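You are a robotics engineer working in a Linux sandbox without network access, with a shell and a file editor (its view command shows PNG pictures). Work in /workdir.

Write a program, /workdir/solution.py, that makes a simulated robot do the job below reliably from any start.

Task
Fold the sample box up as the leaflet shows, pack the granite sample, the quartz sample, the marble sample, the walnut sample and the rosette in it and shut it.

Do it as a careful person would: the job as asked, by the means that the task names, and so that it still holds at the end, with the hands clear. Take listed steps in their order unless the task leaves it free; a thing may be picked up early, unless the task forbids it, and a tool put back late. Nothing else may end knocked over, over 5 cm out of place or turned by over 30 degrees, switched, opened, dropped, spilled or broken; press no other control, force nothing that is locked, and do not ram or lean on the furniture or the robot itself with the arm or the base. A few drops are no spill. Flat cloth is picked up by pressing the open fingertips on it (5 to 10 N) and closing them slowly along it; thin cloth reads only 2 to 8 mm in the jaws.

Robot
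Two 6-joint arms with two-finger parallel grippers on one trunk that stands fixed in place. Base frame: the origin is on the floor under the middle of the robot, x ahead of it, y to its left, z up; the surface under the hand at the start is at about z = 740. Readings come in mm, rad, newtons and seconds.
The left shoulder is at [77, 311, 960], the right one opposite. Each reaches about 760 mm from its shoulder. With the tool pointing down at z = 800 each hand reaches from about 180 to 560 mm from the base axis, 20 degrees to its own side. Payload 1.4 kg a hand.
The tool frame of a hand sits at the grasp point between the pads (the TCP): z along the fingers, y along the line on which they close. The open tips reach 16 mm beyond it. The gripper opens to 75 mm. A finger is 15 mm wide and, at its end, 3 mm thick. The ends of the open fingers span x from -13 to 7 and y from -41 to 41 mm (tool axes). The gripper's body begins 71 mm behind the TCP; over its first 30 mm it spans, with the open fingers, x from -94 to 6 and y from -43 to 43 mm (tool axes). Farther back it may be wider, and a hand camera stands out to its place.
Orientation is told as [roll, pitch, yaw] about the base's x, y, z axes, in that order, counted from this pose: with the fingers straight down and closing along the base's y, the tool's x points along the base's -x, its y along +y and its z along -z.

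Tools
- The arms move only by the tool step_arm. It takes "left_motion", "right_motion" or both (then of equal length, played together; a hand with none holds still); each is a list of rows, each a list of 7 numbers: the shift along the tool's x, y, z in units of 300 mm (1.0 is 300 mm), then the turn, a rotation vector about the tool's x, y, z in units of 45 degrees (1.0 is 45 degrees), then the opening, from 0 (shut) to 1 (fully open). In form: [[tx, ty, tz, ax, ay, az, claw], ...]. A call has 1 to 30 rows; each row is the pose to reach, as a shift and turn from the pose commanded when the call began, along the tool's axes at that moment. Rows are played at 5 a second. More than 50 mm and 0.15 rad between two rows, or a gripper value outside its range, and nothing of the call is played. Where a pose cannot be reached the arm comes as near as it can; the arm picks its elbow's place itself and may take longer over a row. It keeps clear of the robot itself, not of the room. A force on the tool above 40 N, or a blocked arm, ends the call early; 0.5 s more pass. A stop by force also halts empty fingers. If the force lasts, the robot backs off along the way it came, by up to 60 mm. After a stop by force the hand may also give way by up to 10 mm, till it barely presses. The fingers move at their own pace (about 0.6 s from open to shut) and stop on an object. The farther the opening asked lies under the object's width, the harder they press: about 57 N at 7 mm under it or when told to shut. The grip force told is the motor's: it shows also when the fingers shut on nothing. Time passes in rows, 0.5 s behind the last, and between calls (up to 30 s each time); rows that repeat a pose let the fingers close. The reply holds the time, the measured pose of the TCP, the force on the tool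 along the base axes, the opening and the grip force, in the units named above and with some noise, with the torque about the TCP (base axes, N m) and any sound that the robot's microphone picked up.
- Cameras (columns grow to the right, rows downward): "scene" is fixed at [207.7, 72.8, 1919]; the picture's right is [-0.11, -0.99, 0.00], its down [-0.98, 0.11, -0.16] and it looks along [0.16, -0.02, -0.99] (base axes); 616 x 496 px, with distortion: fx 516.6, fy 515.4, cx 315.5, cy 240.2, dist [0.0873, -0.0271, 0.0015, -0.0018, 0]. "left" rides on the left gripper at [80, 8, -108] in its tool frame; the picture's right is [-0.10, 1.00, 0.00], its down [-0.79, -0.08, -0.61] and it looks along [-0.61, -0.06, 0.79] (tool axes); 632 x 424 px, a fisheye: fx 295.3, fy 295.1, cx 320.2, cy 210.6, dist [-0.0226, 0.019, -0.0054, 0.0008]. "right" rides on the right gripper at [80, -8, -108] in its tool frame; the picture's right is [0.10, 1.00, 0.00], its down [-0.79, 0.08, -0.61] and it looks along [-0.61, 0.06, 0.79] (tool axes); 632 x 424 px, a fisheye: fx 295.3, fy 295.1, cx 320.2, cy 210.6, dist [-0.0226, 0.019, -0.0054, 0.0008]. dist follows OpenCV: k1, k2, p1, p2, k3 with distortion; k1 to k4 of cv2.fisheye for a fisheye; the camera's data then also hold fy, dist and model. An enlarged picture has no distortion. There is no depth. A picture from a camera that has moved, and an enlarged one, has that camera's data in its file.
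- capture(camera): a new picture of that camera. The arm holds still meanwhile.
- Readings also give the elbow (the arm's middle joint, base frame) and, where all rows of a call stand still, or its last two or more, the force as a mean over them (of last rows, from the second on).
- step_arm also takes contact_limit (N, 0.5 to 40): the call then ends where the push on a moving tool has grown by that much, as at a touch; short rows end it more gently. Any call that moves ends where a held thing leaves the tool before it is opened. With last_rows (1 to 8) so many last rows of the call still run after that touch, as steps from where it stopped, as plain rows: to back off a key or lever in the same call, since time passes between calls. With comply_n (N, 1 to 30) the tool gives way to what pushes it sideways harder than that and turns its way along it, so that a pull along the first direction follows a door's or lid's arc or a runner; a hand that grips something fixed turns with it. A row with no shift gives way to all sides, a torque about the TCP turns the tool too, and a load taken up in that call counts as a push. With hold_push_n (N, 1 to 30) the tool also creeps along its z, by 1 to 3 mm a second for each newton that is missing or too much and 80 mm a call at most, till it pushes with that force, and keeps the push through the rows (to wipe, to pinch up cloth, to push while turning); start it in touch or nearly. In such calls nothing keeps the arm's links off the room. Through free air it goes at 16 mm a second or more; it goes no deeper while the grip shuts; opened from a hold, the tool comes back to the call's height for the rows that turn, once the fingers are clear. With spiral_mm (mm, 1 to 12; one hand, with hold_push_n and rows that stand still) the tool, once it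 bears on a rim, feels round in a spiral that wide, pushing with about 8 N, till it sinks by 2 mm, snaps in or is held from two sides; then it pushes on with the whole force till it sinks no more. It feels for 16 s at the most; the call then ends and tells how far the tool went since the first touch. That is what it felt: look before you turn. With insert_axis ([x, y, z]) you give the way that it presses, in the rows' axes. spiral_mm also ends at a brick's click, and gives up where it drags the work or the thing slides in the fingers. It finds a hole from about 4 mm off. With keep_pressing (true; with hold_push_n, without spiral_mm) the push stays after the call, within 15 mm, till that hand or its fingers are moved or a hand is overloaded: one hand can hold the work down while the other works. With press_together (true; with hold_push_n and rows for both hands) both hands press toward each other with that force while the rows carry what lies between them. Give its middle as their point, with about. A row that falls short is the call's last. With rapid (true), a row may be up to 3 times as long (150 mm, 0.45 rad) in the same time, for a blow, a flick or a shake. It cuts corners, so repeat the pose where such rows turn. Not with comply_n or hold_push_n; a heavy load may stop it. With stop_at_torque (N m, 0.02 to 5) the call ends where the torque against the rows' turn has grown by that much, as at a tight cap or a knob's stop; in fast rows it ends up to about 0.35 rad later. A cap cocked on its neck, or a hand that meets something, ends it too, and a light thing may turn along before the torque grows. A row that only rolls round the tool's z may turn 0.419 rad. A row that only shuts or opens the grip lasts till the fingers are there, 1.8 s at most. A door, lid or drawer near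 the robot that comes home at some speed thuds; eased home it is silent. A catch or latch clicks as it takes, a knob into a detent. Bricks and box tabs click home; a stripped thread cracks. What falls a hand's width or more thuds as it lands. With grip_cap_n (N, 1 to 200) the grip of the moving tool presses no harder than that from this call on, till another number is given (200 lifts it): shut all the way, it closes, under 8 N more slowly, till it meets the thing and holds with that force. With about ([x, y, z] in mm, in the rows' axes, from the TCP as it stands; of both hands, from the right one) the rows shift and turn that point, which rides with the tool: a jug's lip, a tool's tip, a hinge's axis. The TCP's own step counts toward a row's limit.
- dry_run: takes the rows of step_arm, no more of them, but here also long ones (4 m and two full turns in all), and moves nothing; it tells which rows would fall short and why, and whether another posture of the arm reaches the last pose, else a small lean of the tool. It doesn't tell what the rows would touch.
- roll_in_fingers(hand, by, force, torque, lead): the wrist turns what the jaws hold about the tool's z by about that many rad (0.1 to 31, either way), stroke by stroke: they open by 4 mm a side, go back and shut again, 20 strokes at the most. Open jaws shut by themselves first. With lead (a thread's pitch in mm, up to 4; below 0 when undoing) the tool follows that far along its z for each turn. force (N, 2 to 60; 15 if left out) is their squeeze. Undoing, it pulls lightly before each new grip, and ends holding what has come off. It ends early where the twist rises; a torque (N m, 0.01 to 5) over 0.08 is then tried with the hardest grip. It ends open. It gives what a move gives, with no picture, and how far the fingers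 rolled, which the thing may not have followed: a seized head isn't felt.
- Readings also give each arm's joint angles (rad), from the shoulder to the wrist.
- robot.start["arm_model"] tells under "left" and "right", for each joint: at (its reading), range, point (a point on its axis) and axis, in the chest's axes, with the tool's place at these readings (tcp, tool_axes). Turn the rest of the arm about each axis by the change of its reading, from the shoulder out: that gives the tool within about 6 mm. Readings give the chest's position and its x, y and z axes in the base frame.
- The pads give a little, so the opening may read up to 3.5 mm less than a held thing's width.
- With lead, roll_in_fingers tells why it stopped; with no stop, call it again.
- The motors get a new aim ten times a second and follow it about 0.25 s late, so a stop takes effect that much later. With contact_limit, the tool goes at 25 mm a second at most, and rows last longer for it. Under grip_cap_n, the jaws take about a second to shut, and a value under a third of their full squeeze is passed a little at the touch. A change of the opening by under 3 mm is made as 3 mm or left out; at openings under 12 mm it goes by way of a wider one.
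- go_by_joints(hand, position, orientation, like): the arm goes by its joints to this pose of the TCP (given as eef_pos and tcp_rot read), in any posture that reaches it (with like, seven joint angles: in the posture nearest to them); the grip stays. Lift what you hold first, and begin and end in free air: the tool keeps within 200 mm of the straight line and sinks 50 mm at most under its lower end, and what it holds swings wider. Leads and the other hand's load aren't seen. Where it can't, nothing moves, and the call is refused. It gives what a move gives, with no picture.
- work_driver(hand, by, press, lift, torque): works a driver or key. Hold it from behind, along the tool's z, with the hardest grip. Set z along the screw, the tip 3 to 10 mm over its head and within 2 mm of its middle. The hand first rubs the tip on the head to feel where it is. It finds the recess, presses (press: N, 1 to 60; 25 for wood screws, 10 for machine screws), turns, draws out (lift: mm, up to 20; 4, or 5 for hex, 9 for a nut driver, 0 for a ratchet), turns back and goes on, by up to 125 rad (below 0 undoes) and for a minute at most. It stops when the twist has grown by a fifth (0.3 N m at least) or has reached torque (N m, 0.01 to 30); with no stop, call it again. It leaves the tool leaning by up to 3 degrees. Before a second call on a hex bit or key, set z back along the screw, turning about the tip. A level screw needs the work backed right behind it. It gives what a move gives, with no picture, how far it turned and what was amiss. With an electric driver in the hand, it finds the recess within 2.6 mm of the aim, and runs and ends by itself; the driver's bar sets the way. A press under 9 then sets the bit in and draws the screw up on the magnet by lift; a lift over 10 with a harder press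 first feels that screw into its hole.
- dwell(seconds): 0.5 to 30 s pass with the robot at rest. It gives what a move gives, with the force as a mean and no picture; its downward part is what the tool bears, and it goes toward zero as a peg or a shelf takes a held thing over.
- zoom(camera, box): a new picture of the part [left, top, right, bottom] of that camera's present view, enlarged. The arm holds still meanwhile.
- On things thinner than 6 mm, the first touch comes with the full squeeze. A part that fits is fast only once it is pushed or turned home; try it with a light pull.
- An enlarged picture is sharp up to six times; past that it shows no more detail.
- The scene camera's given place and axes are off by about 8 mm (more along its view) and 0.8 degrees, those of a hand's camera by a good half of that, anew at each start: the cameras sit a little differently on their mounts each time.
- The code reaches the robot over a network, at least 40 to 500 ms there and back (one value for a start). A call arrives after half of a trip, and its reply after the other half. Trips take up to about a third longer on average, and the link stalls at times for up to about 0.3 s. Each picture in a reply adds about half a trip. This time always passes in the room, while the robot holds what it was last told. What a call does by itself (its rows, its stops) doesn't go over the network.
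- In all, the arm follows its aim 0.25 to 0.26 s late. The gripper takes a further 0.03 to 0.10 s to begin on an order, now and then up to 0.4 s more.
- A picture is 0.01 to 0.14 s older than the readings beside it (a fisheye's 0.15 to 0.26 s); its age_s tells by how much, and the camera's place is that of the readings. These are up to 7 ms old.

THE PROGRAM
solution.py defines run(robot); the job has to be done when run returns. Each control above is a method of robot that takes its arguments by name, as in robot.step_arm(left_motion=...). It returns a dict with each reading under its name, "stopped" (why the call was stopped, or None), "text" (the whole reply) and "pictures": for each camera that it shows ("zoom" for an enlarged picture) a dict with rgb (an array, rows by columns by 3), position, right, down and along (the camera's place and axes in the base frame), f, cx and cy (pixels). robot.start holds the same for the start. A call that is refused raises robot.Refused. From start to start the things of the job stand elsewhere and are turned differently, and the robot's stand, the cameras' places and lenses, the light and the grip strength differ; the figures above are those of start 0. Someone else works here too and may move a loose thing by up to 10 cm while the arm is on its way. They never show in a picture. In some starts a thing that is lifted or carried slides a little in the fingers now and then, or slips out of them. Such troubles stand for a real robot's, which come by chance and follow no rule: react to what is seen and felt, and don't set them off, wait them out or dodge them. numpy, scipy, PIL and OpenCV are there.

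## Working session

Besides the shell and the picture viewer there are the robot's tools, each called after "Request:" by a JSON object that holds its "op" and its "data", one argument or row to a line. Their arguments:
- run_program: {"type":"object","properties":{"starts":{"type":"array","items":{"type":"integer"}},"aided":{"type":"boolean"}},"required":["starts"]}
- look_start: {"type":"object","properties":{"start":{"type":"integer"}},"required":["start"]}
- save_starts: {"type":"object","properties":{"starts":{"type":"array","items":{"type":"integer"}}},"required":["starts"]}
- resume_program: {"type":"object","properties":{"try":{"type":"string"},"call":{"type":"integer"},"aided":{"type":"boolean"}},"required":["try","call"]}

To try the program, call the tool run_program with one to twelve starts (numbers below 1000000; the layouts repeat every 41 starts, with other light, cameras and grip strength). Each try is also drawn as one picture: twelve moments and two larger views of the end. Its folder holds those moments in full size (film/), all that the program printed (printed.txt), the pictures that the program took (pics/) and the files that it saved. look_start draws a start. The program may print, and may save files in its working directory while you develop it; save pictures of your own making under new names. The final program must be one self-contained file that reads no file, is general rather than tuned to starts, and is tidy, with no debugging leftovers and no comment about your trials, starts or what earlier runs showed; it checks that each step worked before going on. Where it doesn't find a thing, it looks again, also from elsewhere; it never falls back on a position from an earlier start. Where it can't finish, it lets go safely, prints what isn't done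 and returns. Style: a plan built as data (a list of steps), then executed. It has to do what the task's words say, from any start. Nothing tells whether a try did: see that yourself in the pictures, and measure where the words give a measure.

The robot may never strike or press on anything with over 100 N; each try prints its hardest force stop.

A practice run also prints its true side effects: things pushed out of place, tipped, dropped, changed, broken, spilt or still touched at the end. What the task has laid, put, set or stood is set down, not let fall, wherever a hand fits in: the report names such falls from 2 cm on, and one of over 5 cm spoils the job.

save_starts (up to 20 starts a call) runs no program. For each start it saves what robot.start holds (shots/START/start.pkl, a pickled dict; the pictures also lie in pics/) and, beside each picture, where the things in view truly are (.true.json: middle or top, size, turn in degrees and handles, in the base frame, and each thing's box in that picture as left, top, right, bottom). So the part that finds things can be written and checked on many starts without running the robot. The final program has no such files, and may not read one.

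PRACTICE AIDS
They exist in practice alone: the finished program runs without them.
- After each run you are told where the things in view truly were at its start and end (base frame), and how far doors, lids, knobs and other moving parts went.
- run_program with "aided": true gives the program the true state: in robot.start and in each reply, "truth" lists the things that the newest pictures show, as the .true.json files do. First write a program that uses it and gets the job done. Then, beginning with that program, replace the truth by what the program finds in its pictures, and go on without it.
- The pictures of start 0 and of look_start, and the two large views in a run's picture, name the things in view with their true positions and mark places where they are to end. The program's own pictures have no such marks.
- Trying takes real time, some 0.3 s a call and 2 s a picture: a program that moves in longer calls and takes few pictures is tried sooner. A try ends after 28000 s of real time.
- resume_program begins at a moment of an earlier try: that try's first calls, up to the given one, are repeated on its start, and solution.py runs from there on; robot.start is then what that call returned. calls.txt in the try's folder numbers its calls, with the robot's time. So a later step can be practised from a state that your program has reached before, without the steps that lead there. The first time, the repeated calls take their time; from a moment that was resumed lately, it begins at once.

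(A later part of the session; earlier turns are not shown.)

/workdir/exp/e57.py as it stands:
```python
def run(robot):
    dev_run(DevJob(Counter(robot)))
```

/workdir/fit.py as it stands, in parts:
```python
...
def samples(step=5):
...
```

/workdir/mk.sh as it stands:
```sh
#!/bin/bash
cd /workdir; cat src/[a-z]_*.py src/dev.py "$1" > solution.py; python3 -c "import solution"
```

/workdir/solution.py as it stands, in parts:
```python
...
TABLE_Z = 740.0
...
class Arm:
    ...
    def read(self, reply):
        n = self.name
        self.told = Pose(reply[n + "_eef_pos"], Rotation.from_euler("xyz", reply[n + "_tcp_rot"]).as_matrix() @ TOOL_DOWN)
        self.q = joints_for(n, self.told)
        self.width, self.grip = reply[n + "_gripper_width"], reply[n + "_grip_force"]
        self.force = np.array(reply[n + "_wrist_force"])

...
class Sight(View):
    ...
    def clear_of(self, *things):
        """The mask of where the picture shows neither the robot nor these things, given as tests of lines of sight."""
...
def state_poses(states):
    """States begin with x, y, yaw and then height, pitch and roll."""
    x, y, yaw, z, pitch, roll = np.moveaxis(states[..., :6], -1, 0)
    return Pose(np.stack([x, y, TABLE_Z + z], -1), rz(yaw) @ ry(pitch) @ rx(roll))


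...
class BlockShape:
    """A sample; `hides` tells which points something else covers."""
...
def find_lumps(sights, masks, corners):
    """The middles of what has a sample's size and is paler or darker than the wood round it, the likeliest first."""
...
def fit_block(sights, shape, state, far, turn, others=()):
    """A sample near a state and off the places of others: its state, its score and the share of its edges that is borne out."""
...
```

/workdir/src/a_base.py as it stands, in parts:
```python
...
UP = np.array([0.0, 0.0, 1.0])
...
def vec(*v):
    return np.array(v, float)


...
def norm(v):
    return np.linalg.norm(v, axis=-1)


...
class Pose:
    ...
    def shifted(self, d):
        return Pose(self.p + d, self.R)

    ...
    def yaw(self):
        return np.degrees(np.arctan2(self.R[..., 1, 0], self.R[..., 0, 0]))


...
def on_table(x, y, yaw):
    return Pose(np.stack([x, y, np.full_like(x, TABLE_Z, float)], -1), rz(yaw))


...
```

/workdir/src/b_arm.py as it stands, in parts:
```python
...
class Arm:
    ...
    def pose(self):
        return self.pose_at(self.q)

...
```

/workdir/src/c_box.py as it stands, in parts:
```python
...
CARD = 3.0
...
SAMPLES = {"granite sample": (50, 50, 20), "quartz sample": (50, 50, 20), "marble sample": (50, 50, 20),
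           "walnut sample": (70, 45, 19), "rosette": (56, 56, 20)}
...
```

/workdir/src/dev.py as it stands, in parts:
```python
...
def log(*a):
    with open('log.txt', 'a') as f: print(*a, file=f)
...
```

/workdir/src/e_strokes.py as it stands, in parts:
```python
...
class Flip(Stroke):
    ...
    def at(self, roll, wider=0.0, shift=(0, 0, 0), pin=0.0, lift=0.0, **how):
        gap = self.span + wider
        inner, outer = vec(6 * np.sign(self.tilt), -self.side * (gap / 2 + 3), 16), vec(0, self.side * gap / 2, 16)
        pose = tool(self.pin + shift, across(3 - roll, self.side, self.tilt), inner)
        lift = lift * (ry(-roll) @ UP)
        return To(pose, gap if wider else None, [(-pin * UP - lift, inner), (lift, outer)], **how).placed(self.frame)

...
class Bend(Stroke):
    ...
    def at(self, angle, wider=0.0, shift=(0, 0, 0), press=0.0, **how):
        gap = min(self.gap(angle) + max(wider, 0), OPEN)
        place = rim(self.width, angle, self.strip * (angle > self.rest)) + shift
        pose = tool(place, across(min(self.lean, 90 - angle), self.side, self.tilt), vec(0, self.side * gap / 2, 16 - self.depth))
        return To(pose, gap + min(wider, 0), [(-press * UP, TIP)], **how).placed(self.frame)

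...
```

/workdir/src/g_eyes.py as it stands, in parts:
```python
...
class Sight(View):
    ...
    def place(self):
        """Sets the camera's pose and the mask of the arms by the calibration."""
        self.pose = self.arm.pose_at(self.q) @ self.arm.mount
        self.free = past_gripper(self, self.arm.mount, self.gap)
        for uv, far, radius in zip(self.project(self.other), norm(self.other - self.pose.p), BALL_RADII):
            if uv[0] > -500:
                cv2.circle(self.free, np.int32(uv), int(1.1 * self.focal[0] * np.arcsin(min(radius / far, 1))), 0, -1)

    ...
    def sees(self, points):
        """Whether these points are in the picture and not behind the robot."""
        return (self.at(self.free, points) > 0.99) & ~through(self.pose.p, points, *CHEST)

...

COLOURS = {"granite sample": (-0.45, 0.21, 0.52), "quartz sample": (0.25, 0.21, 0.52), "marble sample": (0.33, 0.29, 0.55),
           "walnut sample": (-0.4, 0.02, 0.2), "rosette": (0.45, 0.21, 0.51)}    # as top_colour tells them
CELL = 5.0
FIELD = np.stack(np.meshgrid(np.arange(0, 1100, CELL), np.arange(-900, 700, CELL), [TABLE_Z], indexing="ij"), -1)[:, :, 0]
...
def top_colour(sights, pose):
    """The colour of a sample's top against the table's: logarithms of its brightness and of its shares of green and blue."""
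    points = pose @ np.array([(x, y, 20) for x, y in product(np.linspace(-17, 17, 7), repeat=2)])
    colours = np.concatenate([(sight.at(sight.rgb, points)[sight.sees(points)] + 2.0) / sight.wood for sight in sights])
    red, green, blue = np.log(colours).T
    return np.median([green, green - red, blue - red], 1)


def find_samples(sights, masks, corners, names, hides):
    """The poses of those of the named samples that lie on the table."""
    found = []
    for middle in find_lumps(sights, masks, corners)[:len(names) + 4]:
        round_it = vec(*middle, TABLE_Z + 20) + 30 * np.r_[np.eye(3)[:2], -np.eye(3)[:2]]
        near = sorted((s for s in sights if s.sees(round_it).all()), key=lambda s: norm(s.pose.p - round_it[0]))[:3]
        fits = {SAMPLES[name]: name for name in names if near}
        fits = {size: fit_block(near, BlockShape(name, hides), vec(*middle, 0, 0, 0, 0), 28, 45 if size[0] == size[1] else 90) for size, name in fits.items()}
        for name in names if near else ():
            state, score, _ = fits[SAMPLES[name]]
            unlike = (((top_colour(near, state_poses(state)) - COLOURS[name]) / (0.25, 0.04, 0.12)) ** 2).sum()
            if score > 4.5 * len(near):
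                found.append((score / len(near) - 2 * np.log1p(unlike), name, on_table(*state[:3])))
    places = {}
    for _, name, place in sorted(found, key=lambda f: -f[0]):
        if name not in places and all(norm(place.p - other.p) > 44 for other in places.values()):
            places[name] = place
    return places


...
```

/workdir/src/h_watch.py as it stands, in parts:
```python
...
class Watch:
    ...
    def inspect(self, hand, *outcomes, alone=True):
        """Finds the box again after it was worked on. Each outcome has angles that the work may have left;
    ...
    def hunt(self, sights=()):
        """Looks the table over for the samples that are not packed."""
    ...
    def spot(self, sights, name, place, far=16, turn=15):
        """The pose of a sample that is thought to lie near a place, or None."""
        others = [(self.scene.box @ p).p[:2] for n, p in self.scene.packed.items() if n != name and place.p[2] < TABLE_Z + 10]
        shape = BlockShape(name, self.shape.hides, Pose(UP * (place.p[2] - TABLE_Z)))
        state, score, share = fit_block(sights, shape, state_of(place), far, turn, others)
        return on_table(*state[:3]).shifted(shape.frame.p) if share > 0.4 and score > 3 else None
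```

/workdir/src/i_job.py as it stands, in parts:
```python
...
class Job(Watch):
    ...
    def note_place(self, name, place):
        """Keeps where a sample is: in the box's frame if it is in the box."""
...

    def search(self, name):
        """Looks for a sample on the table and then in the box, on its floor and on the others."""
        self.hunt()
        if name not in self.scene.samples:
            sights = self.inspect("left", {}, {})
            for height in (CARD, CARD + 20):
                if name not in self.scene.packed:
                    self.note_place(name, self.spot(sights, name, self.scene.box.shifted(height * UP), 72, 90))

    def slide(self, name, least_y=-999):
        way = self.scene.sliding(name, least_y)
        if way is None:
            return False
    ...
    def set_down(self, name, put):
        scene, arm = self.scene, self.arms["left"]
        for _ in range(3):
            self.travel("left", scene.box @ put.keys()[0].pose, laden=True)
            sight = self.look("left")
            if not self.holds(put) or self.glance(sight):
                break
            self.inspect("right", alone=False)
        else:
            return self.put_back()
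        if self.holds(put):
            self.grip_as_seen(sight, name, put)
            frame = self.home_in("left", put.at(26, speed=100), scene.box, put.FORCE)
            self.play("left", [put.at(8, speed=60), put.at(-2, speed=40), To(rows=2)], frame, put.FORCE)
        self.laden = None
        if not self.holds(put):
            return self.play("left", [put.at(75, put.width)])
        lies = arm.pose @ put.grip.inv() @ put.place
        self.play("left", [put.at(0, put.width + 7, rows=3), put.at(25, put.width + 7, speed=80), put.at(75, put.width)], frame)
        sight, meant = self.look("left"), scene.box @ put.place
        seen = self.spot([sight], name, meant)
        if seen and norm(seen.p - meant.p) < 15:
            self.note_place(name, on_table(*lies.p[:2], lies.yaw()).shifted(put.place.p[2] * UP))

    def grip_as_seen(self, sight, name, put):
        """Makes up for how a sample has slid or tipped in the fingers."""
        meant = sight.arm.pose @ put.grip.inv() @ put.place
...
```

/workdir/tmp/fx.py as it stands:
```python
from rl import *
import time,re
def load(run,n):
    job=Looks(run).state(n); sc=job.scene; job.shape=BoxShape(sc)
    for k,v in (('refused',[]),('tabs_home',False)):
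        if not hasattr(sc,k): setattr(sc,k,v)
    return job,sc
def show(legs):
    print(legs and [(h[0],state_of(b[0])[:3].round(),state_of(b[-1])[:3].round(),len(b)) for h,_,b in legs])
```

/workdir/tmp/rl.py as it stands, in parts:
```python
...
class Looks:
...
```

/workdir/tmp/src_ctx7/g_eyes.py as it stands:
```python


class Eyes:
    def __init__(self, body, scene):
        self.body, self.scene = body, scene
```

```bash
cd /workdir/tmp; cat > col.py <<'E'
from fx import *
import glob,os
out=[]
for run in sorted(glob.glob('/workdir/runs/109_*')+glob.glob('/workdir/runs/114_*')):
    run=os.path.basename(run); L=Looks(run)
    st=sorted(int(f.split('_')[-1][:-4]) for f in glob.glob(L.dir+'/state_*.pkl'))[0]
    job,sc=load(run,st)
    sights=[];T={}
    for n in [c for c in L.calls if c<=st]:
        d=L.load(n); s=d['sight']
        a=sc.arms[d['hand']]; s.arm=a; s.place(); sights.append(s)
        T.update({t['name']:t for t in d['truth']})
    for name in SAMPLES:
        if name not in T: continue
        p=job.fix@vec(*T[name]['centre'])
        k=min(sc.samples,key=lambda k:norm((sc.samples[k].p-p)[:2])); place=sc.samples[k]
        round_it=place.p+20*UP+30*np.r_[np.eye(3)[:2],-np.eye(3)[:2]]
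        near=sorted((s for s in sights if s.sees(round_it).all()),key=lambda s:norm(s.pose.p-round_it[0]))[:3]
        pts=place@np.array([(x,y,20) for x,y in product(np.linspace(-17,17,15),repeat=2)])
        sd=np.median([np.std(np.log(s.at(s.rgb,pts)[:,1]+2.)) for s in near])
        out.append((name,run,k,norm((place.p-p)[:2]),*top_colour(near,place),sd,[round(norm(s.pose.p-place.p)) for s in near],[np.round(s.at(s.rgb,pts).mean(0)).tolist() for s in near[:1]],near[0].wood))
pickle.dump(out,open('col.pkl','wb'))
for o in sorted(out,key=lambda o:o[0]):
    if o[0][0] in 'gqm': print(o[0][:3],o[1],o[2][:3] if o[2]!=o[0] else '   ','%.0f | %.2f %.2f %.2f sd %.3f'%o[3:8],*o[8:])
E
python3 col.py 2>&1 | tail -75
```

```text
gra 109_start46     2 | -0.48 0.21 0.52 sd 0.387 [483, 557, 588] [[129.0, 129.0, 128.0]] [214.1 174.1 126. ]
gra 109_start51     2 | -0.60 0.19 0.52 sd 0.564 [341, 525, 511] [[110.0, 99.0, 90.0]] [186.9 137.5  89.9]
gra 109_start53     2 | -1.05 0.19 0.51 sd 0.647 [258, 304, 330] [[85.0, 77.0, 68.0]] [183.1 139.4  90.6]
gra 109_start54     4 | -0.61 0.21 0.52 sd 0.539 [407, 436, 473] [[96.0, 92.0, 87.0]] [173.9 138.5  96.2]
gra 109_start55 qua 10 | 0.19 0.23 0.55 sd 0.434 [550, 546, 579] [[185.0, 177.0, 165.0]] [154.8 116.8  75.5]
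gra 109_start56     4 | 0.21 0.21 0.54 sd 0.425 [542, 563, 587] [[118.0, 110.0, 105.0]] [179.2 136.4  94.8]
gra 109_start57     5 | -0.54 0.20 0.52 sd 0.470 [379, 416, 489] [[118.0, 110.0, 104.0]] [217.7 165.9 110.4]
gra 109_start58     2 | -0.45 0.20 0.51 sd 0.533 [509, 622, 637] [[106.0, 102.0, 93.0]] [155.8 120.3  81.5]
gra 109_start62     3 | 0.03 0.22 0.53 sd 0.408 [444, 454, 464] [[96.0, 94.0, 89.0]] [161.3 127.8  88.4]
gra 109_start63     3 | -0.62 0.23 0.57 sd 0.579 [232, 283, 288] [[101.0, 101.0, 96.0]] [155.3 122.4  83.6]
gra 109_start67     2 | -0.78 0.19 0.49 sd 0.565 [436, 453, 578] [[104.0, 97.0, 92.0]] [201.6 153.  107. ]
gra 109_start74     2 | -0.11 0.21 0.52 sd 0.339 [305, 386, 402] [[161.0, 158.0, 160.0]] [171.1 134.4  99. ]
gra 114_start65     1 | -0.33 0.19 0.49 sd 0.404 [379, 385, 468] [[110.0, 105.0, 99.0]] [161.7 129.3  91.8]
gra 114_start66     2 | -0.15 0.20 0.47 sd 0.455 [360, 490, 594] [[144.0, 138.0, 132.0]] [166.6 131.7  94.9]
gra 114_start68     0 | -0.58 0.21 0.53 sd 0.525 [265, 288, 456] [[121.0, 122.0, 122.0]] [178.6 146.5 103.8]
gra 114_start69     1 | -0.47 0.21 0.53 sd 0.527 [318, 371, 441] [[100.0, 94.0, 88.0]] [172.1 129.6  88.6]
gra 114_start70     1 | -0.71 0.20 0.54 sd 0.619 [273, 277, 304] [[64.0, 59.0, 52.0]] [95.4 68.6 43.3]
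gra 114_start71     0 | -0.59 0.22 0.52 sd 0.491 [390, 482, 509] [[102.0, 96.0, 91.0]] [174.6 132.1  91.4]
gra 114_start72     2 | -0.62 0.22 0.55 sd 0.562 [261, 266, 247] [[97.0, 93.0, 88.0]] [149.2 113.9  78.6]
gra 114_start73 mar 1 | 0.11 0.22 0.55 sd 0.248 [303, 371, 415] [[198.0, 198.0, 188.0]] [184.7 145.4  96.8]
gra 114_start75 qua 4 | 0.02 0.23 0.56 sd 0.327 [485, 503, 534] [[184.0, 178.0, 168.0]] [189.2 143.3  95.3]
gra 114_start76     3 | -0.67 0.20 0.52 sd 0.506 [432, 461, 537] [[106.0, 103.0, 94.0]] [187.1 148.7  97.5]
gra 114_start77     2 | -0.54 0.20 0.52 sd 0.424 [336, 476, 522] [[133.0, 131.0, 128.0]] [223.4 183.4 131.8]
gra 114_start78     1 | -0.50 0.21 0.54 sd 0.593 [329, 391, 503] [[85.0, 83.0, 77.0]] [154.4 123.5  83.6]
mar 109_start46     3 | 0.30 0.28 0.53 sd 0.096 [653, 658, 788] [[186.0, 200.0, 183.0]] [189.  153.5 109.9]
mar 109_start51     2 | 0.27 0.29 0.54 sd 0.146 [508, 556, 550] [[153.0, 154.0, 129.0]] [160.6 120.8  79.9]
mar 109_start53     1 | 0.30 0.31 0.58 sd 0.157 [433, 524, 542] [[164.0, 161.0, 130.0]] [176.  127.   77.7]
mar 109_start54     3 | 0.33 0.30 0.56 sd 0.112 [513, 556, 661] [[203.0, 212.0, 191.0]] [203.3 158.3 108.9]
mar 109_start55     2 | 0.37 0.30 0.55 sd 0.161 [429, 503, 505] [[178.0, 182.0, 154.0]] [163.8 123.3  81.9]
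mar 109_start56     4 | 0.27 0.30 0.55 sd 0.162 [287, 491, 522] [[162.0, 167.0, 148.0]] [163.3 123.2  84.9]
mar 109_start57     1 | 0.22 0.29 0.55 sd 0.131 [409, 447, 465] [[192.0, 197.0, 171.0]] [217.7 165.9 110.4]
mar 109_start58     2 | 0.32 0.30 0.55 sd 0.176 [263, 269, 347] [[193.0, 203.0, 178.0]] [183.8 142.7  96.7]
mar 109_start62     2 | 0.27 0.30 0.55 sd 0.178 [396, 398, 399] [[163.0, 171.0, 147.0]] [166.1 128.6  87.6]
mar 109_start63     4 | 0.35 0.30 0.54 sd 0.166 [230, 490, 526] [[152.0, 165.0, 144.0]] [163.  129.9  89. ]
mar 109_start67     3 | 0.25 0.28 0.53 sd 0.177 [361, 412, 420] [[172.0, 179.0, 159.0]] [169.2 131.7  93.6]
mar 109_start74     2 | 0.22 0.29 0.49 sd 0.170 [432, 522, 547] [[169.0, 182.0, 168.0]] [181.1 145.2 109.9]
mar 114_start65     9 | 0.35 0.27 0.56 sd 0.135 [370, 484, 518] [[155.0, 168.0, 149.0]] [167.2 133.5  92.7]
mar 114_start66     1 | 0.30 0.29 0.51 sd 0.170 [265, 454, 467] [[128.0, 140.0, 131.0]] [137.1 110.8  82.4]
mar 114_start68     6 | 0.25 0.28 0.54 sd 0.134 [537, 588, 657] [[200.0, 219.0, 206.0]] [204.8 169.  122.3]
mar 114_start69     2 | 0.31 0.30 0.55 sd 0.137 [483, 518, 556] [[164.0, 169.0, 151.0]] [163.5 124.8  86. ]
mar 114_start70     3 | 0.28 0.30 0.56 sd 0.179 [397, 454, 488] [[102.0, 104.0, 87.0]] [108.7  81.4  52.4]
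mar 114_start71     1 | 0.27 0.32 0.57 sd 0.216 [261, 274, 285] [[180.0, 185.0, 164.0]] [177.5 132.6  91.1]
mar 114_start72     1 | 0.24 0.30 0.56 sd 0.157 [332, 488, 549] [[164.0, 177.0, 162.0]] [198.6 159.4 113.7]
mar 114_start73 gra 3 | 0.28 0.25 0.51 sd 0.095 [445, 488, 589] [[196.0, 208.0, 186.0]] [212.  168.4 117.3]
mar 114_start75     2 | 0.27 0.28 0.53 sd 0.149 [332, 390, 532] [[188.0, 194.0, 167.0]] [200.7 155.4 105.1]
mar 114_start76     2 | 0.29 0.28 0.53 sd 0.146 [450, 578, 590] [[196.0, 205.0, 180.0]] [187.1 148.7  97.5]
mar 114_start77     4 | 0.34 0.27 0.52 sd 0.100 [428, 566, 607] [[220.0, 234.0, 218.0]] [223.4 183.4 131.8]
mar 114_start78     2 | 0.41 0.27 0.58 sd 0.196 [294, 450, 492] [[155.0, 168.0, 148.0]] [159.4 127.2  86.1]
qua 109_start46     2 | 0.17 0.22 0.54 sd 0.092 [461, 467, 513] [[198.0, 200.0, 197.0]] [214.1 174.1 126. ]
qua 109_start51     3 | 0.18 0.21 0.52 sd 0.128 [353, 437, 458] [[188.0, 174.0, 159.0]] [186.9 137.5  89.9]
qua 109_start53     0 | 0.26 0.23 0.56 sd 0.099 [455, 596, 629] [[171.0, 155.0, 134.0]] [176.  127.   77.7]
qua 109_start54     1 | 0.22 0.21 0.53 sd 0.107 [344, 365, 497] [[195.0, 192.0, 186.0]] [186.8 149.4 105.2]
qua 109_start55 gra 8 | 0.29 0.23 0.54 sd 0.086 [445, 630, 688] [[190.0, 171.0, 145.0]] [174.6 131.2  86.2]
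qua 109_start56     3 | 0.41 0.23 0.55 sd 0.104 [495, 504, 555] [[240.0, 231.0, 222.0]] [179.2 136.4  94.8]
qua 109_start57     2 | 0.18 0.23 0.56 sd 0.095 [354, 476, 483] [[212.0, 202.0, 188.0]] [213.1 159.8 105.8]
qua 109_start58     1 | 0.30 0.23 0.56 sd 0.141 [289, 293, 325] [[194.0, 190.0, 176.0]] [166.2 128.4  85.2]
qua 109_start62     3 | 0.22 0.22 0.53 sd 0.092 [474, 514, 566] [[186.0, 181.0, 166.0]] [179.2 139.   93.6]
qua 109_start63     2 | 0.16 0.24 0.57 sd 0.174 [247, 269, 276] [[153.0, 154.0, 145.0]] [167.2 132.6  90.5]
qua 109_start67     4 | 0.21 0.22 0.52 sd 0.080 [425, 473, 512] [[182.0, 177.0, 171.0]] [196.6 155.1 111.2]
qua 109_start74     2 | 0.25 0.22 0.53 sd 0.096 [323, 454, 469] [[210.0, 208.0, 211.0]] [171.1 134.4  99. ]
qua 114_start65     5 | 0.20 0.22 0.54 sd 0.108 [505, 539, 548] [[177.0, 170.0, 158.0]] [178.7 139.6  94.8]
qua 114_start66     1 | 0.24 0.22 0.53 sd 0.108 [465, 565, 682] [[156.0, 160.0, 160.0]] [155.4 127.1  93.5]
qua 114_start68     5 | 0.26 0.22 0.54 sd 0.099 [449, 443, 531] [[202.0, 203.0, 198.0]] [202.8 164.8 117.9]
qua 114_start69     2 | 0.26 0.23 0.54 sd 0.115 [427, 490, 482] [[172.0, 165.0, 157.0]] [163.5 124.8  86. ]
qua 114_start70     3 | 0.26 0.23 0.57 sd 0.091 [483, 527, 558] [[112.0, 105.0, 95.0]] [108.7  81.4  52.4]
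qua 114_start71     4 | 0.40 0.22 0.51 sd 0.120 [344, 422, 452] [[223.0, 218.0, 214.0]] [169.8 133.2  94.7]
qua 114_start72     4 | 0.26 0.20 0.50 sd 0.102 [336, 501, 514] [[207.0, 207.0, 206.0]] [198.6 159.4 113.7]
qua 114_start73     1 | 0.18 0.22 0.53 sd 0.094 [332, 347, 376] [[204.0, 201.0, 193.0]] [201.5 158.6 108.8]
qua 114_start75 gra 4 | 0.33 0.23 0.56 sd 0.062 [535, 571, 613] [[240.0, 234.0, 221.0]] [202.7 153.3 101.6]
qua 114_start76     7 | 0.21 0.19 0.48 sd 0.086 [527, 666, 674] [[195.0, 192.0, 174.0]] [186.  151.6 103.4]
qua 114_start77     1 | 0.33 0.22 0.54 sd 0.058 [562, 573, 588] [[240.0, 238.0, 230.0]] [213.2 172.  122.1]
qua 114_start78     3 | 0.30 0.23 0.56 sd 0.113 [377, 494, 536] [[160.0, 159.0, 150.0]] [154.4 123.5  83.6]
```

```bash
cd /workdir/tmp; python3 - <<'E'
import pickle,numpy as np
out=pickle.load(open('col.pkl','rb'))
for n in sorted({o[0] for o in out}):
    a=np.array([o[4:8] for o in out if o[0]==n]); a[:,3]=np.log(a[:,3])
    print(n,np.median(a,0).round(2),a.std(0).round(3),a.min(0).round(2),a.max(0).round(2))
print([(o[1],o[0],o[2]) for o in out if o[0]!=o[2]])
print(sorted(round(o[3]) for o in out)[-10:])
E
grep -n "step 24" -A32 ../runs/114_start66/log.txt | cut -c1-170 | head -60
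```

```text
granite sample [-0.52  0.21  0.52 -0.7 ] [0.326 0.013 0.022 0.223] [-1.05  0.19  0.47 -1.39] [ 0.21  0.23  0.57 -0.44]
marble sample [ 0.29  0.29  0.55 -1.85] [0.045 0.014 0.022 0.212] [ 0.22  0.25  0.49 -2.35] [ 0.41  0.32  0.58 -1.53]
quartz sample [ 0.25  0.22  0.54 -2.31] [0.065 0.01  0.022 0.226] [ 0.16  0.19  0.48 -2.85] [ 0.41  0.24  0.57 -1.75]
rosette [ 0.47  0.22  0.52 -3.13] [0.068 0.015 0.025 0.377] [ 0.21  0.19  0.46 -4.1 ] [ 0.56  0.26  0.58 -2.53]
walnut sample [-0.31  0.04  0.25 -1.01] [0.115 0.036 0.072 0.09 ] [-0.52 -0.05  0.06 -1.19] [-0.15  0.09  0.33 -0.83]
[('109_start55', 'granite sample', 'quartz sample'), ('109_start55', 'quartz sample', 'granite sample'), ('109_start67', 'rosette', 'quartz sample'), ('114_start73', 'granite sample', 'marble sample'), ('114_start73', 'marble sample', 'granite sample'), ('114_start75', 'granite sample', 'quartz sample'), ('114_start75', 'quartz sample', 'granite sample')]
[6, 7, 8, 8, 9, 9, 9, 9, 10, 200]
170:[533 t=-1 cpu=403] step 24 pack the granite sample
171-  carry r Pinch 89 [ 407.  -76. -170.] -> [ 347.  -41. -125.]
172-  #535 glance r ok moved 1,1/-0.2 err 2,2/0.0
173-  #540 inspect x1 box [ 347.  -38. -124.] err 1,-0/-0.2
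174-  #543 spot gra [-4.1  3.4] err [-5.8  4. ] [610.0, 139.0, 750.0]
175-  #546 spot gra [7.1 3.3] err [-4.8  1.6] [518.0, 95.0, 750.0]
176-  slide granite sample () True
177:[546 t=-1 cpu=410] step 24 pack the granite sample (try 2)
178-  #548 spot gra [1.2 0.7] err [-3.5  2.3] [518.0, 95.0, 750.0]
179-  #555 glance l ok moved 3,-1/-0.5 err 3,-2/-0.7
180-  held gra w 49.7 [-6.4  0.2 -0.2] [ 0.   0.9 -0.1]
181-  #559 spot gra [ 9.2 13.4] err [6.1 9.9] [403.0, -7.0, 753.0]
182:[559 t=-1 cpu=411] step 24 pack the granite sample (try 3)
183-  #573 hunt qua [347. 273.   7.] ros [629. 300.  -4.] mar [408. 142.   2.] wal [515. 193.  61.] gra [ 521. -681.    3.]
184:[573 t=-1 cpu=419] step 24 pack the granite sample (try 4)
185-  #576 spot gra [ -4.2 -16.2] err [ 108.4 -689.4] [403.0, -7.0, 753.0]
186-  #579 spot gra [-31.8 -16.6] err [  37.2 -561.2] [403.0, -7.0, 753.0]
187-  slide granite sample () True
188:[579 t=-1 cpu=420] step 24 pack the granite sample (try 5)
189-  #581 spot gra None None [403.0, -7.0, 753.0]
190-  #607 hunt qua [347. 273.   8.] mar [409. 141.   2.] ros [629. 299.  -4.] wal [513. 193.  63.]
191-  slide granite sample () True
192:[607 t=-1 cpu=444] step 24 pack the granite sample (try 6)
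193-  #633 hunt qua [347. 273.   8.] mar [409. 142.   1.] ros [629. 300.  -4.] wal [513. 194.  63.]
194-  #641 inspect x2 box [ 347.  -38. -125.] err 0,-0/-0.5
195-  #641 spot gra [62.1 31.2] err [0.6 1.3] [403.0, -7.0, 753.0]
196-[641 t=-1 cpu=472] step 25 pack the quartz sample
197-  #644 spot qua None None [290.0, 271.0, 750.0]
198-[644 t=-1 cpu=472] step 25 pack the quartz sample (try 2)
199-  #658 hunt qua [295. 272.   7.] ros [629. 301.  -4.] mar [409. 142.   2.] wal [514. 194.  63.]
200-[658 t=-1 cpu=480] step 25 pack the quartz sample (try 3)
201-  #660 spot qua [-1.1 -0.5] err [-2.1  1. ] [290.0, 271.0, 750.0]
202-  #668 glance l ok moved 3,0/-0.3 err 3,0/-0.8
203-  held qua w 49.7 [-2.7  0.1  0. ] [ 0.  -1.1 -0.1]
204-  #673 spot qua [ 1.3 -1.4] err [-1.6 -1.1] [338.0, -107.0, 753.0]
205-[673 t=-1 cpu=481] step 26 pack the marble sample
206-  #675 spot mar [-0.7 -0.3] err [-1.6  1. ] [404.0, 142.0, 750.0]
207-  #682 glance l ok moved -1,-0/-0.2 err 2,-0/-1.1
208-  held mar w 49.7 [-2.1  0.2  0.5] [-0.1  0.6 -0. ]
209-  #686 spot mar [2.6 1.5] err [ 0. -1.] [371.0, -56.0, 753.0]
210-[686 t=-1 cpu=482] step 27 pack the walnut sample
211-  #688 spot wal [-3.2  0.5] err [-3.1  1. ] [508.0, 195.0, 749.0]
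212-  #696 glance l ok moved 1,-0/0.3 err 4,-0/-0.8
213-  held wal w 44.1 [-0.7  0.3  1. ] [-0.1 -1.3 -0.1]
214-  #701 spot wal [0.2 0.1] err [-1.9 -1.9] [340.0, 12.0, 752.0]
215-[701 t=-1 cpu=483] step 28 pack the rosette
216-  #703 spot ros [-4.4 -3.4] err [-8.2 -2.5] [626.0, 302.0, 750.0]
217-  #706 spot ros [2.2 0.8] err [-4.6 -1.3] [475.0, 312.0, 750.0]
218-  slide rosette () True
219-[706 t=-1 cpu=484] step 28 pack the rosette (try 2)
220-  #708 spot ros [1.6 4.6] err [-3.   3.3] [475.0, 312.0, 750.0]
221-  #715 glance l ok moved -1,-0/0.3 err 2,-1/-0.5
222-  held ros w 55.2 [ 0.2 -0.8  0.7] [-0.7 -0.   0.1]
223-  #720 spot ros [ 0.6 -0.8] err [-1.8 -1.1] [294.0, -56.0, 753.0]
224-[720 t=-1 cpu=484] step 29 shut the lid
```

```bash
cd /workdir/tmp; cat > ph.py <<'E'
from fx import *
import solution as S
run='114_start66'; L=Looks(run); job,sc=load(run,559)
ns=[c for c in L.calls if 559<c<=573]; print(ns, sc.corners)
sights=[L.load(n)['sight'] for n in ns]
masks=[s.clear_of(job.shape.hides,sc.behind_leaflet) for s in sights]
for middle in find_lumps(sights,masks,sc.corners)[:9]:
    round_it = vec(*middle, TABLE_Z + 20) + 30 * np.r_[np.eye(3)[:2], -np.eye(3)[:2]]
    near = sorted((s for s in sights if s.sees(round_it).all()), key=lambda s: norm(s.pose.p - round_it[0]))[:3]
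    if not near: continue
    st,score,share=fit_block(near,BlockShape('granite sample',job.shape.hides),vec(*middle,0,0,0,0),28,45)
    print(middle,len(near),'%.1f %.2f'%(score/len(near),share),top_colour(near,state_poses(st)).round(2).tolist())
d=L.load(576); cv2.imwrite('a.png',d['sight'].rgb[...,::-1])
E
python3 ph.py
```

```text
[563, 566, 570, 573] (array([ 250., -720.]), array([940., 470.]))
[345. 270.] 3 13.9 0.71 [0.23, 0.22, 0.53]
[400. 145.] 3 10.9 0.62 [0.44, 0.26, 0.54]
[630. 300.] 3 7.1 0.65 [0.54, 0.2, 0.44]
[500. 190.] 3 5.8 0.51 [-0.22, 0.05, 0.25]
[835. 115.] 3 -0.2 0.40 [0.3, 0.19, 0.45]
[ 525. -665.] 1 4.5 0.50 [0.06, 0.06, 0.14]
```

View /workdir/tmp/a.png

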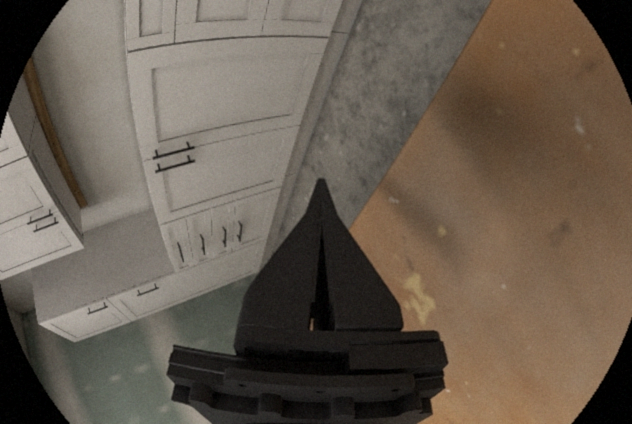

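```bash
cd /workdir; python3 - <<'E'
import re
p='src/g_eyes.py'; s=open(p).read()
s=s.replace('''COLOURS = {"granite sample": (-0.45, 0.21, 0.52), "quartz sample": (0.25, 0.21, 0.52), "marble sample": (0.33, 0.29, 0.55),
           "walnut sample": (-0.4, 0.02, 0.2), "rosette": (0.45, 0.21, 0.51)}    # as top_colour tells them
''','''COLOURS = {"granite sample": (-0.4, 0.21, 0.52, -0.8), "quartz sample": (0.25, 0.22, 0.54, -2.3),
           "marble sample": (0.3, 0.29, 0.55, -1.85), "walnut sample": (-0.3, 0.04, 0.25, -1.0),
           "rosette": (0.47, 0.22, 0.52, -3.1)}    # as top_colour tells them
COLOUR_DOUBT = vec(0.3, 0.03, 0.08, 0.4)
''')
s=s.replace('''    """The colour of a sample's top against the table's: logarithms of its brightness and of its shares of green and blue."""
    points = pose @ np.array([(x, y, 20) for x, y in product(np.linspace(-17, 17, 7), repeat=2)])
    colours = np.concatenate([(sight.at(sight.rgb, points)[sight.sees(points)] + 2.0) / sight.wood for sight in sights])
    red, green, blue = np.log(colours).T
    return np.median([green, green - red, blue - red], 1)
''','''    """The look of a sample's top against the table's: logarithms of its brightness, its shares of green and blue and its grain."""
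    points = pose @ np.array([(x, y, 20) for x, y in product(np.linspace(-17, 17, 15), repeat=2)])
    red, green, blue = np.log([(sight.at(sight.rgb, points) + 2.0) / sight.wood for sight in sights]).T
    return np.r_[np.median([green, green - red, blue - red], (1, 2)), np.log(np.median(green.std(0)) + 0.002)]
''')
s=s.replace('''            unlike = (((top_colour(near, state_poses(state)) - COLOURS[name]) / (0.25, 0.04, 0.12)) ** 2).sum()
            if score > 4.5 * len(near):
''','''            unlike = (((top_colour(near, state_poses(state)) - COLOURS[name]) / COLOUR_DOUBT) ** 2).sum()
            if score > 4.5 * len(near) and unlike < 30:
''')
open(p,'w').write(s)
E
./mk.sh exp/e57.py; cd tmp; cat > hs.py <<'E'
from fx import *
import glob,os,re,sys
import solution as S
runs=[os.path.basename(r) for r in sorted(glob.glob('/workdir/runs/109_*')+glob.glob('/workdir/runs/114_*'))][int(sys.argv[1])::2]
for run in runs:
    L=Looks(run)
    st=sorted(int(f.split('_')[-1][:-4]) for f in glob.glob(L.dir+'/state_*.pkl'))[0]
    job,sc=load(run,st)
    sights=[];T={}
    for n in [c for c in L.calls if c<=st]:
        d=L.load(n); s=d['sight']; s.arm=sc.arms[d['hand']]; s.place(); sights.append(s)
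        T.update({t['name']:t for t in d['truth']})
    masks=[s.clear_of(job.shape.hides,sc.behind_leaflet) for s in sights]
    got=find_samples(sights,masks,sc.corners,list(SAMPLES),job.shape.hides)
    o=[]
    for name in SAMPLES:
        if name not in got: o.append('--'); continue
        place=got[name]; round_it=place.p+20*UP+30*np.r_[np.eye(3)[:2],-np.eye(3)[:2]]
        near=sorted((s for s in sights if s.sees(round_it).all()),key=lambda s:norm(s.pose.p-round_it[0]))[:3]
        o.append('%3.0f/%4.1f'%(norm((place.p-job.fix@vec(*T[name]['centre']))[:2]),(((top_colour(near,place)-COLOURS[name])/COLOUR_DOUBT)**2).sum()))
    print(run,len(sights),*o,flush=True)
E
python3 hs.py 0 > h0.txt & python3 hs.py 1 > h1.txt; wait; cat h0.txt h1.txt
```

```text
109_start46 20   2/ 0.3   2/ 0.1   3/ 1.6   3/10.4   6/ 1.9
109_start53 20   2/ 5.7   0/ 0.2   1/ 0.4   4/ 0.1   3/ 0.4
109_start55 20  10/ 3.7   8/ 0.2   2/ 0.1   9/ 0.5   8/ 0.6
109_start57 20   5/ 0.2   2/ 0.3   1/ 0.2   2/15.6   3/ 7.6
109_start62 60   2/ 2.9   2/ 0.1   3/ 0.3   1/ 7.8   5/ 0.6
109_start67 28   2/ 2.1   4/ 0.4   3/ 0.3   5/ 1.0 --
114_start65 40   3/ 0.8   9/ 0.1   9/ 0.4   5/ 1.2   5/ 1.3
114_start68 20   0/ 0.9   5/ 0.0   6/ 0.2   2/ 0.9   4/ 0.5
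114_start70 20   1/ 2.1   3/ 0.2   3/ 0.2   5/ 0.1   2/ 1.3
114_start72 20   2/ 1.6   4/ 0.7   1/ 0.3   4/ 1.0   3/ 0.1
114_start75 20   4/ 3.6   4/ 1.6   2/ 0.2   1/ 0.2   9/ 4.6
114_start77 20   2/ 0.4   1/ 1.7   4/ 1.8   4/ 1.4   6/ 1.9
109_start51 20   2/ 1.1   3/ 0.5   2/ 0.1   4/ 0.9   6/ 0.7
109_start54 20   4/ 1.1   1/ 0.1   3/ 0.7   1/ 0.8   4/ 0.4
109_start56 20   4/ 5.3   3/ 0.4   4/ 0.1   1/ 0.6   2/ 0.7
109_start58 20   2/ 0.2   1/ 1.1   2/ 0.2   3/ 3.0   3/ 0.0
109_start63 20   3/ 2.0   2/ 2.6   4/ 0.4   2/ 0.6   1/ 0.4
109_start74 20   2/ 1.5   2/ 0.1   2/ 0.7   2/ 0.8   5/ 0.3
114_start66 20   2/ 1.0   1/ 0.1   1/ 0.3   2/ 0.4   2/ 0.8
114_start69 20   1/ 0.4   2/ 0.2   2/ 0.2   2/ 3.8   5/ 0.1
114_start71 40   1/ 0.5   3/ 0.5   1/ 1.4   3/ 1.4   3/ 1.5
114_start73 20   1/ 5.4   1/ 0.1   3/ 3.1   1/ 2.0   4/ 0.8
114_start76 20   3/ 1.6   7/ 1.5   2/ 0.1   5/ 6.3   4/ 0.1
114_start78 20   1/ 0.7   3/ 0.4   2/ 1.1   4/ 1.6   2/ 0.2
```

```bash
cd /workdir; python3 - <<'E'
p='src/i_job.py'; s=open(p).read()
s=s.replace('''    def search(self, name):
        """Looks for a sample on the table and then in the box, on its floor and on the others."""
        self.hunt()
        if name not in self.scene.samples:
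            sights = self.inspect("left", {}, {})
            for height in (CARD, CARD + 20):
                if name not in self.scene.packed:
                    self.note_place(name, self.spot(sights, name, self.scene.box.shifted(height * UP), 72, 90))
''','''    def search(self, name):
        self.hunt()
        if name not in self.scene.samples:
            self.look_in_box(name)

    def look_in_box(self, name):
        """Looks for a sample on the floor of the box and on the other samples."""
        sights = self.inspect("left", {}, {})
        for height in (CARD, CARD + 20):
            if name not in self.scene.packed:
                self.note_place(name, self.spot(sights, name, self.scene.box.shifted(height * UP), 72, 90))
''')
s=s.replace('''            self.note_place(name, on_table(*lies.p[:2], lies.yaw()).shifted(put.place.p[2] * UP))
''','''            self.note_place(name, on_table(*lies.p[:2], lies.yaw()).shifted(put.place.p[2] * UP))
        else:
            self.look_in_box(name)
''')
open(p,'w').write(s)
E
cat sm.sh; cat tmp/roll2.py; ./sm.sh 114 | cut -c1-260
```

```text
101: added hypotheses in inspect, LATCHED freeze, closed-loop lid, place_for/berth, BendStep. Tools: ./lg.sh RUN_startS STEP [n], ./mv.sh RUN_startS a b, tmp/rl.py (Looks), tmp/hyp.py. Plan has 30 steps (23 roll, 24-28 pack, 29 shut).
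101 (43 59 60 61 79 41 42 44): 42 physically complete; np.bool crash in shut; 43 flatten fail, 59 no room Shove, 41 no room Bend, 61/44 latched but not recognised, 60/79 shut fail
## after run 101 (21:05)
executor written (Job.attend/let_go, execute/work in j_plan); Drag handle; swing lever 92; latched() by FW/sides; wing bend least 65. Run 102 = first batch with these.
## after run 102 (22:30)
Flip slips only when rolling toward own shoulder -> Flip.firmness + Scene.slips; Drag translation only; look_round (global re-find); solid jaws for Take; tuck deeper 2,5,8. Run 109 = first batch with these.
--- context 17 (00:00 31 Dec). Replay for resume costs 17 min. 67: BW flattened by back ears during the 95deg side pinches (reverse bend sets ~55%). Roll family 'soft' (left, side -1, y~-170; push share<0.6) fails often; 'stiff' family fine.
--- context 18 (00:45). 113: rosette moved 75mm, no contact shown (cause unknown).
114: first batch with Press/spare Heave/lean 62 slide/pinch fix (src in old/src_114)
#!/bin/bash
# sm.sh RUN : retries, faults and the end of each start
for d in runs/$1_start*; do echo "${d#runs/}: $(grep -o 'step [0-9]* .*(try [0-9]*)' $d/log.txt | awk '{n[$2]++} END {for (k in n) printf "%s:+%d ", k, n[k]}' | tr ' ' '\n' | sort -n | tr '\n' ' ') carries $(grep -c ' carry ' $d/log.txt) stops $(grep -c 'stopped in' $d/log.txt) lost $(grep -c LOST $d/log.txt) | $(grep inspect $d/log.txt | tail -1 | sed 's/.*err//' | cut -c1-70)"; done
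import re, glob, sys
sys.path.insert(0, '/workdir')
from solution import *
def lag(hand, to, box):
    to = to.placed(box); push = to.wrench(to.pose); q = joints_for(hand, to.pose); give = GIVE * joint_torques(hand, q, push)
    d = tool_at(hand, q + give).p - tool_at(hand, q).p
    excess = norm(d) - LAG_PER_NEWTON * norm(push[:3]); k = max(1, excess / LONGEST_LAG, np.abs(give[:3]).max() / WIDEST_LAG)
    return '%3.0f/%.2f/r%2.0f' % (norm(d), 1 / k, joint_room(q + give / k)), give, box.R.T @ d
for d in sorted(sum((glob.glob('/workdir/runs/%s_start*' % r) for r in sys.argv[1:]), [])):
    L = open(d + '/log.txt').read().split('\n')
    for i, l in enumerate(L):
        m = re.match(r'  begin (.) Roll\((.*?)\)', l)
        if not m: continue
        b = [x for x in (re.search(r'inspect x\d box \[(.*?)\]', k) for k in L[:i]) if x][-1][1]; box = on_table(*map(float, b.split()))
        j = next(j for j in range(i, len(L)) if ' inspect ' in L[j] or 'LOST' in L[j]); e = L[j]; mid = ' '.join(L[i:j])
        c = dict(kv.split('=') for kv in m[2].split(',')); side = int(c['side']); r = Roll({'front wall': 36}, side, side * float(c['alon']), float(c['tilt'])); h = 'left' if m[1] == 'l' else 'right'
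        e2 = re.search(r'box \[(.*?)\]', e); sh = box.inv() @ on_table(*map(float, e2[1].split())) if e2 else box
        a, p, q = lag(h, r.beak(24, .8), box), lag(h, r.push(45, 30), box), lag(h, r.palm(0, 30), box)
        print(d[14:].replace('start', ''), m[1], '%2d %3s %3s' % (side, c['alon'], c['tilt']), b.replace('.', ''), '| beak', a[0], 'push', p[0], p[2].round(), 'palm', q[0], '| shift', sh.p[:2].round(), 'B' * mid.count('blocked') + 'H' * mid.count('held thing') + 'c' * mid.count('click'), 'OK' if 'FW=90' in e else 'FAIL')
114_start65: 0:+3 2:+5 6:+4 8:+1 11:+3 14:+2 24:+1 27:+1  carries 7 stops 0 lost 0 |  -0,-0/-0.2 WT=79(87!) IW=100(93!) BW=89 LID=93(94) FLAP=75(86!)
114_start66: 0:+1 2:+1 6:+2 8:+1 10:+1 11:+1 14:+1 20:+1 24:+5 25:+2 28:+1  carries 10 stops 2 lost 0 |  -2,1/-0.7 BW=89 LID=92(93) FLAP=70(87!)
114_start68: 0:+1 2:+5 6:+1 8:+1 9:+1 11:+1 14:+1 27:+1 28:+1  carries 12 stops 1 lost 0 |  0,-4/0.5 BW=87 LID=93(93) FLAP=88(87)
114_start69: 0:+2 2:+1 6:+1 8:+1 11:+1 14:+1 20:+1 21:+1  carries 9 stops 0 lost 0 |  -1,0/1.0 BW=89 LID=94(94) FLAP=72(85!) RBE=82(90!)
114_start70: 0:+2 2:+1 6:+1 8:+1 9:+2 11:+1 14:+2 24:+11 26:+1  carries 16 stops 2 lost 0 |  -0,0/-0.0 BW=88 LID=93(94) FLAP=90(86) RBE=84(90!)
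114_start71: 0:+2 2:+2 6:+2 8:+1 11:+1 14:+1 20:+1 25:+1  carries 10 stops 0 lost 0 |  -2,-1/0.0 BW=89 LID=93(92) FLAP=72(88!) RBE=83(90!)
114_start72: 0:+4 2:+3 6:+11  carries 1 stops 0 lost 0 |  1,0/0.2
114_start73: 0:+1 2:+1 6:+1 8:+1 9:+1 10:+1 11:+1 14:+1 20:+1 24:+2  carries 10 stops 2 lost 0 |  -1,0/0.2 BW=89 LID=92(92) FLAP=72(88!) RBE=82(90!)
114_start75: 0:+1 2:+2 6:+1 8:+1 10:+1 11:+3 14:+1 20:+1 21:+1 23:+1  carries 11 stops 25 lost 0 |  -3,2/0.2 BW=90(90) LID=91(92) FLAP=53(88!) RBE=82(90!)
114_start76: 0:+1 2:+1 6:+1 8:+1 11:+1 14:+1 21:+1 25:+1 26:+3  carries 12 stops 2 lost 0 |  0,-1/0.7 BW=89(88) LID=92(93) FLAP=89(87)
114_start77: 0:+1 2:+1 6:+2 8:+1 9:+2 11:+1 14:+1 21:+1 24:+2 28:+1  carries 9 stops 2 lost 0 |  1,-3/0.2 BW=86 LID=94(94) FLAP=87(86)
114_start78: 0:+3 2:+2 6:+3 8:+1 9:+2 11:+1 14:+1 20:+1  carries 10 stops 4 lost 0 |  -3,-2/-0.0 BW=87 LID=93(92) FLAP=88(87)
```

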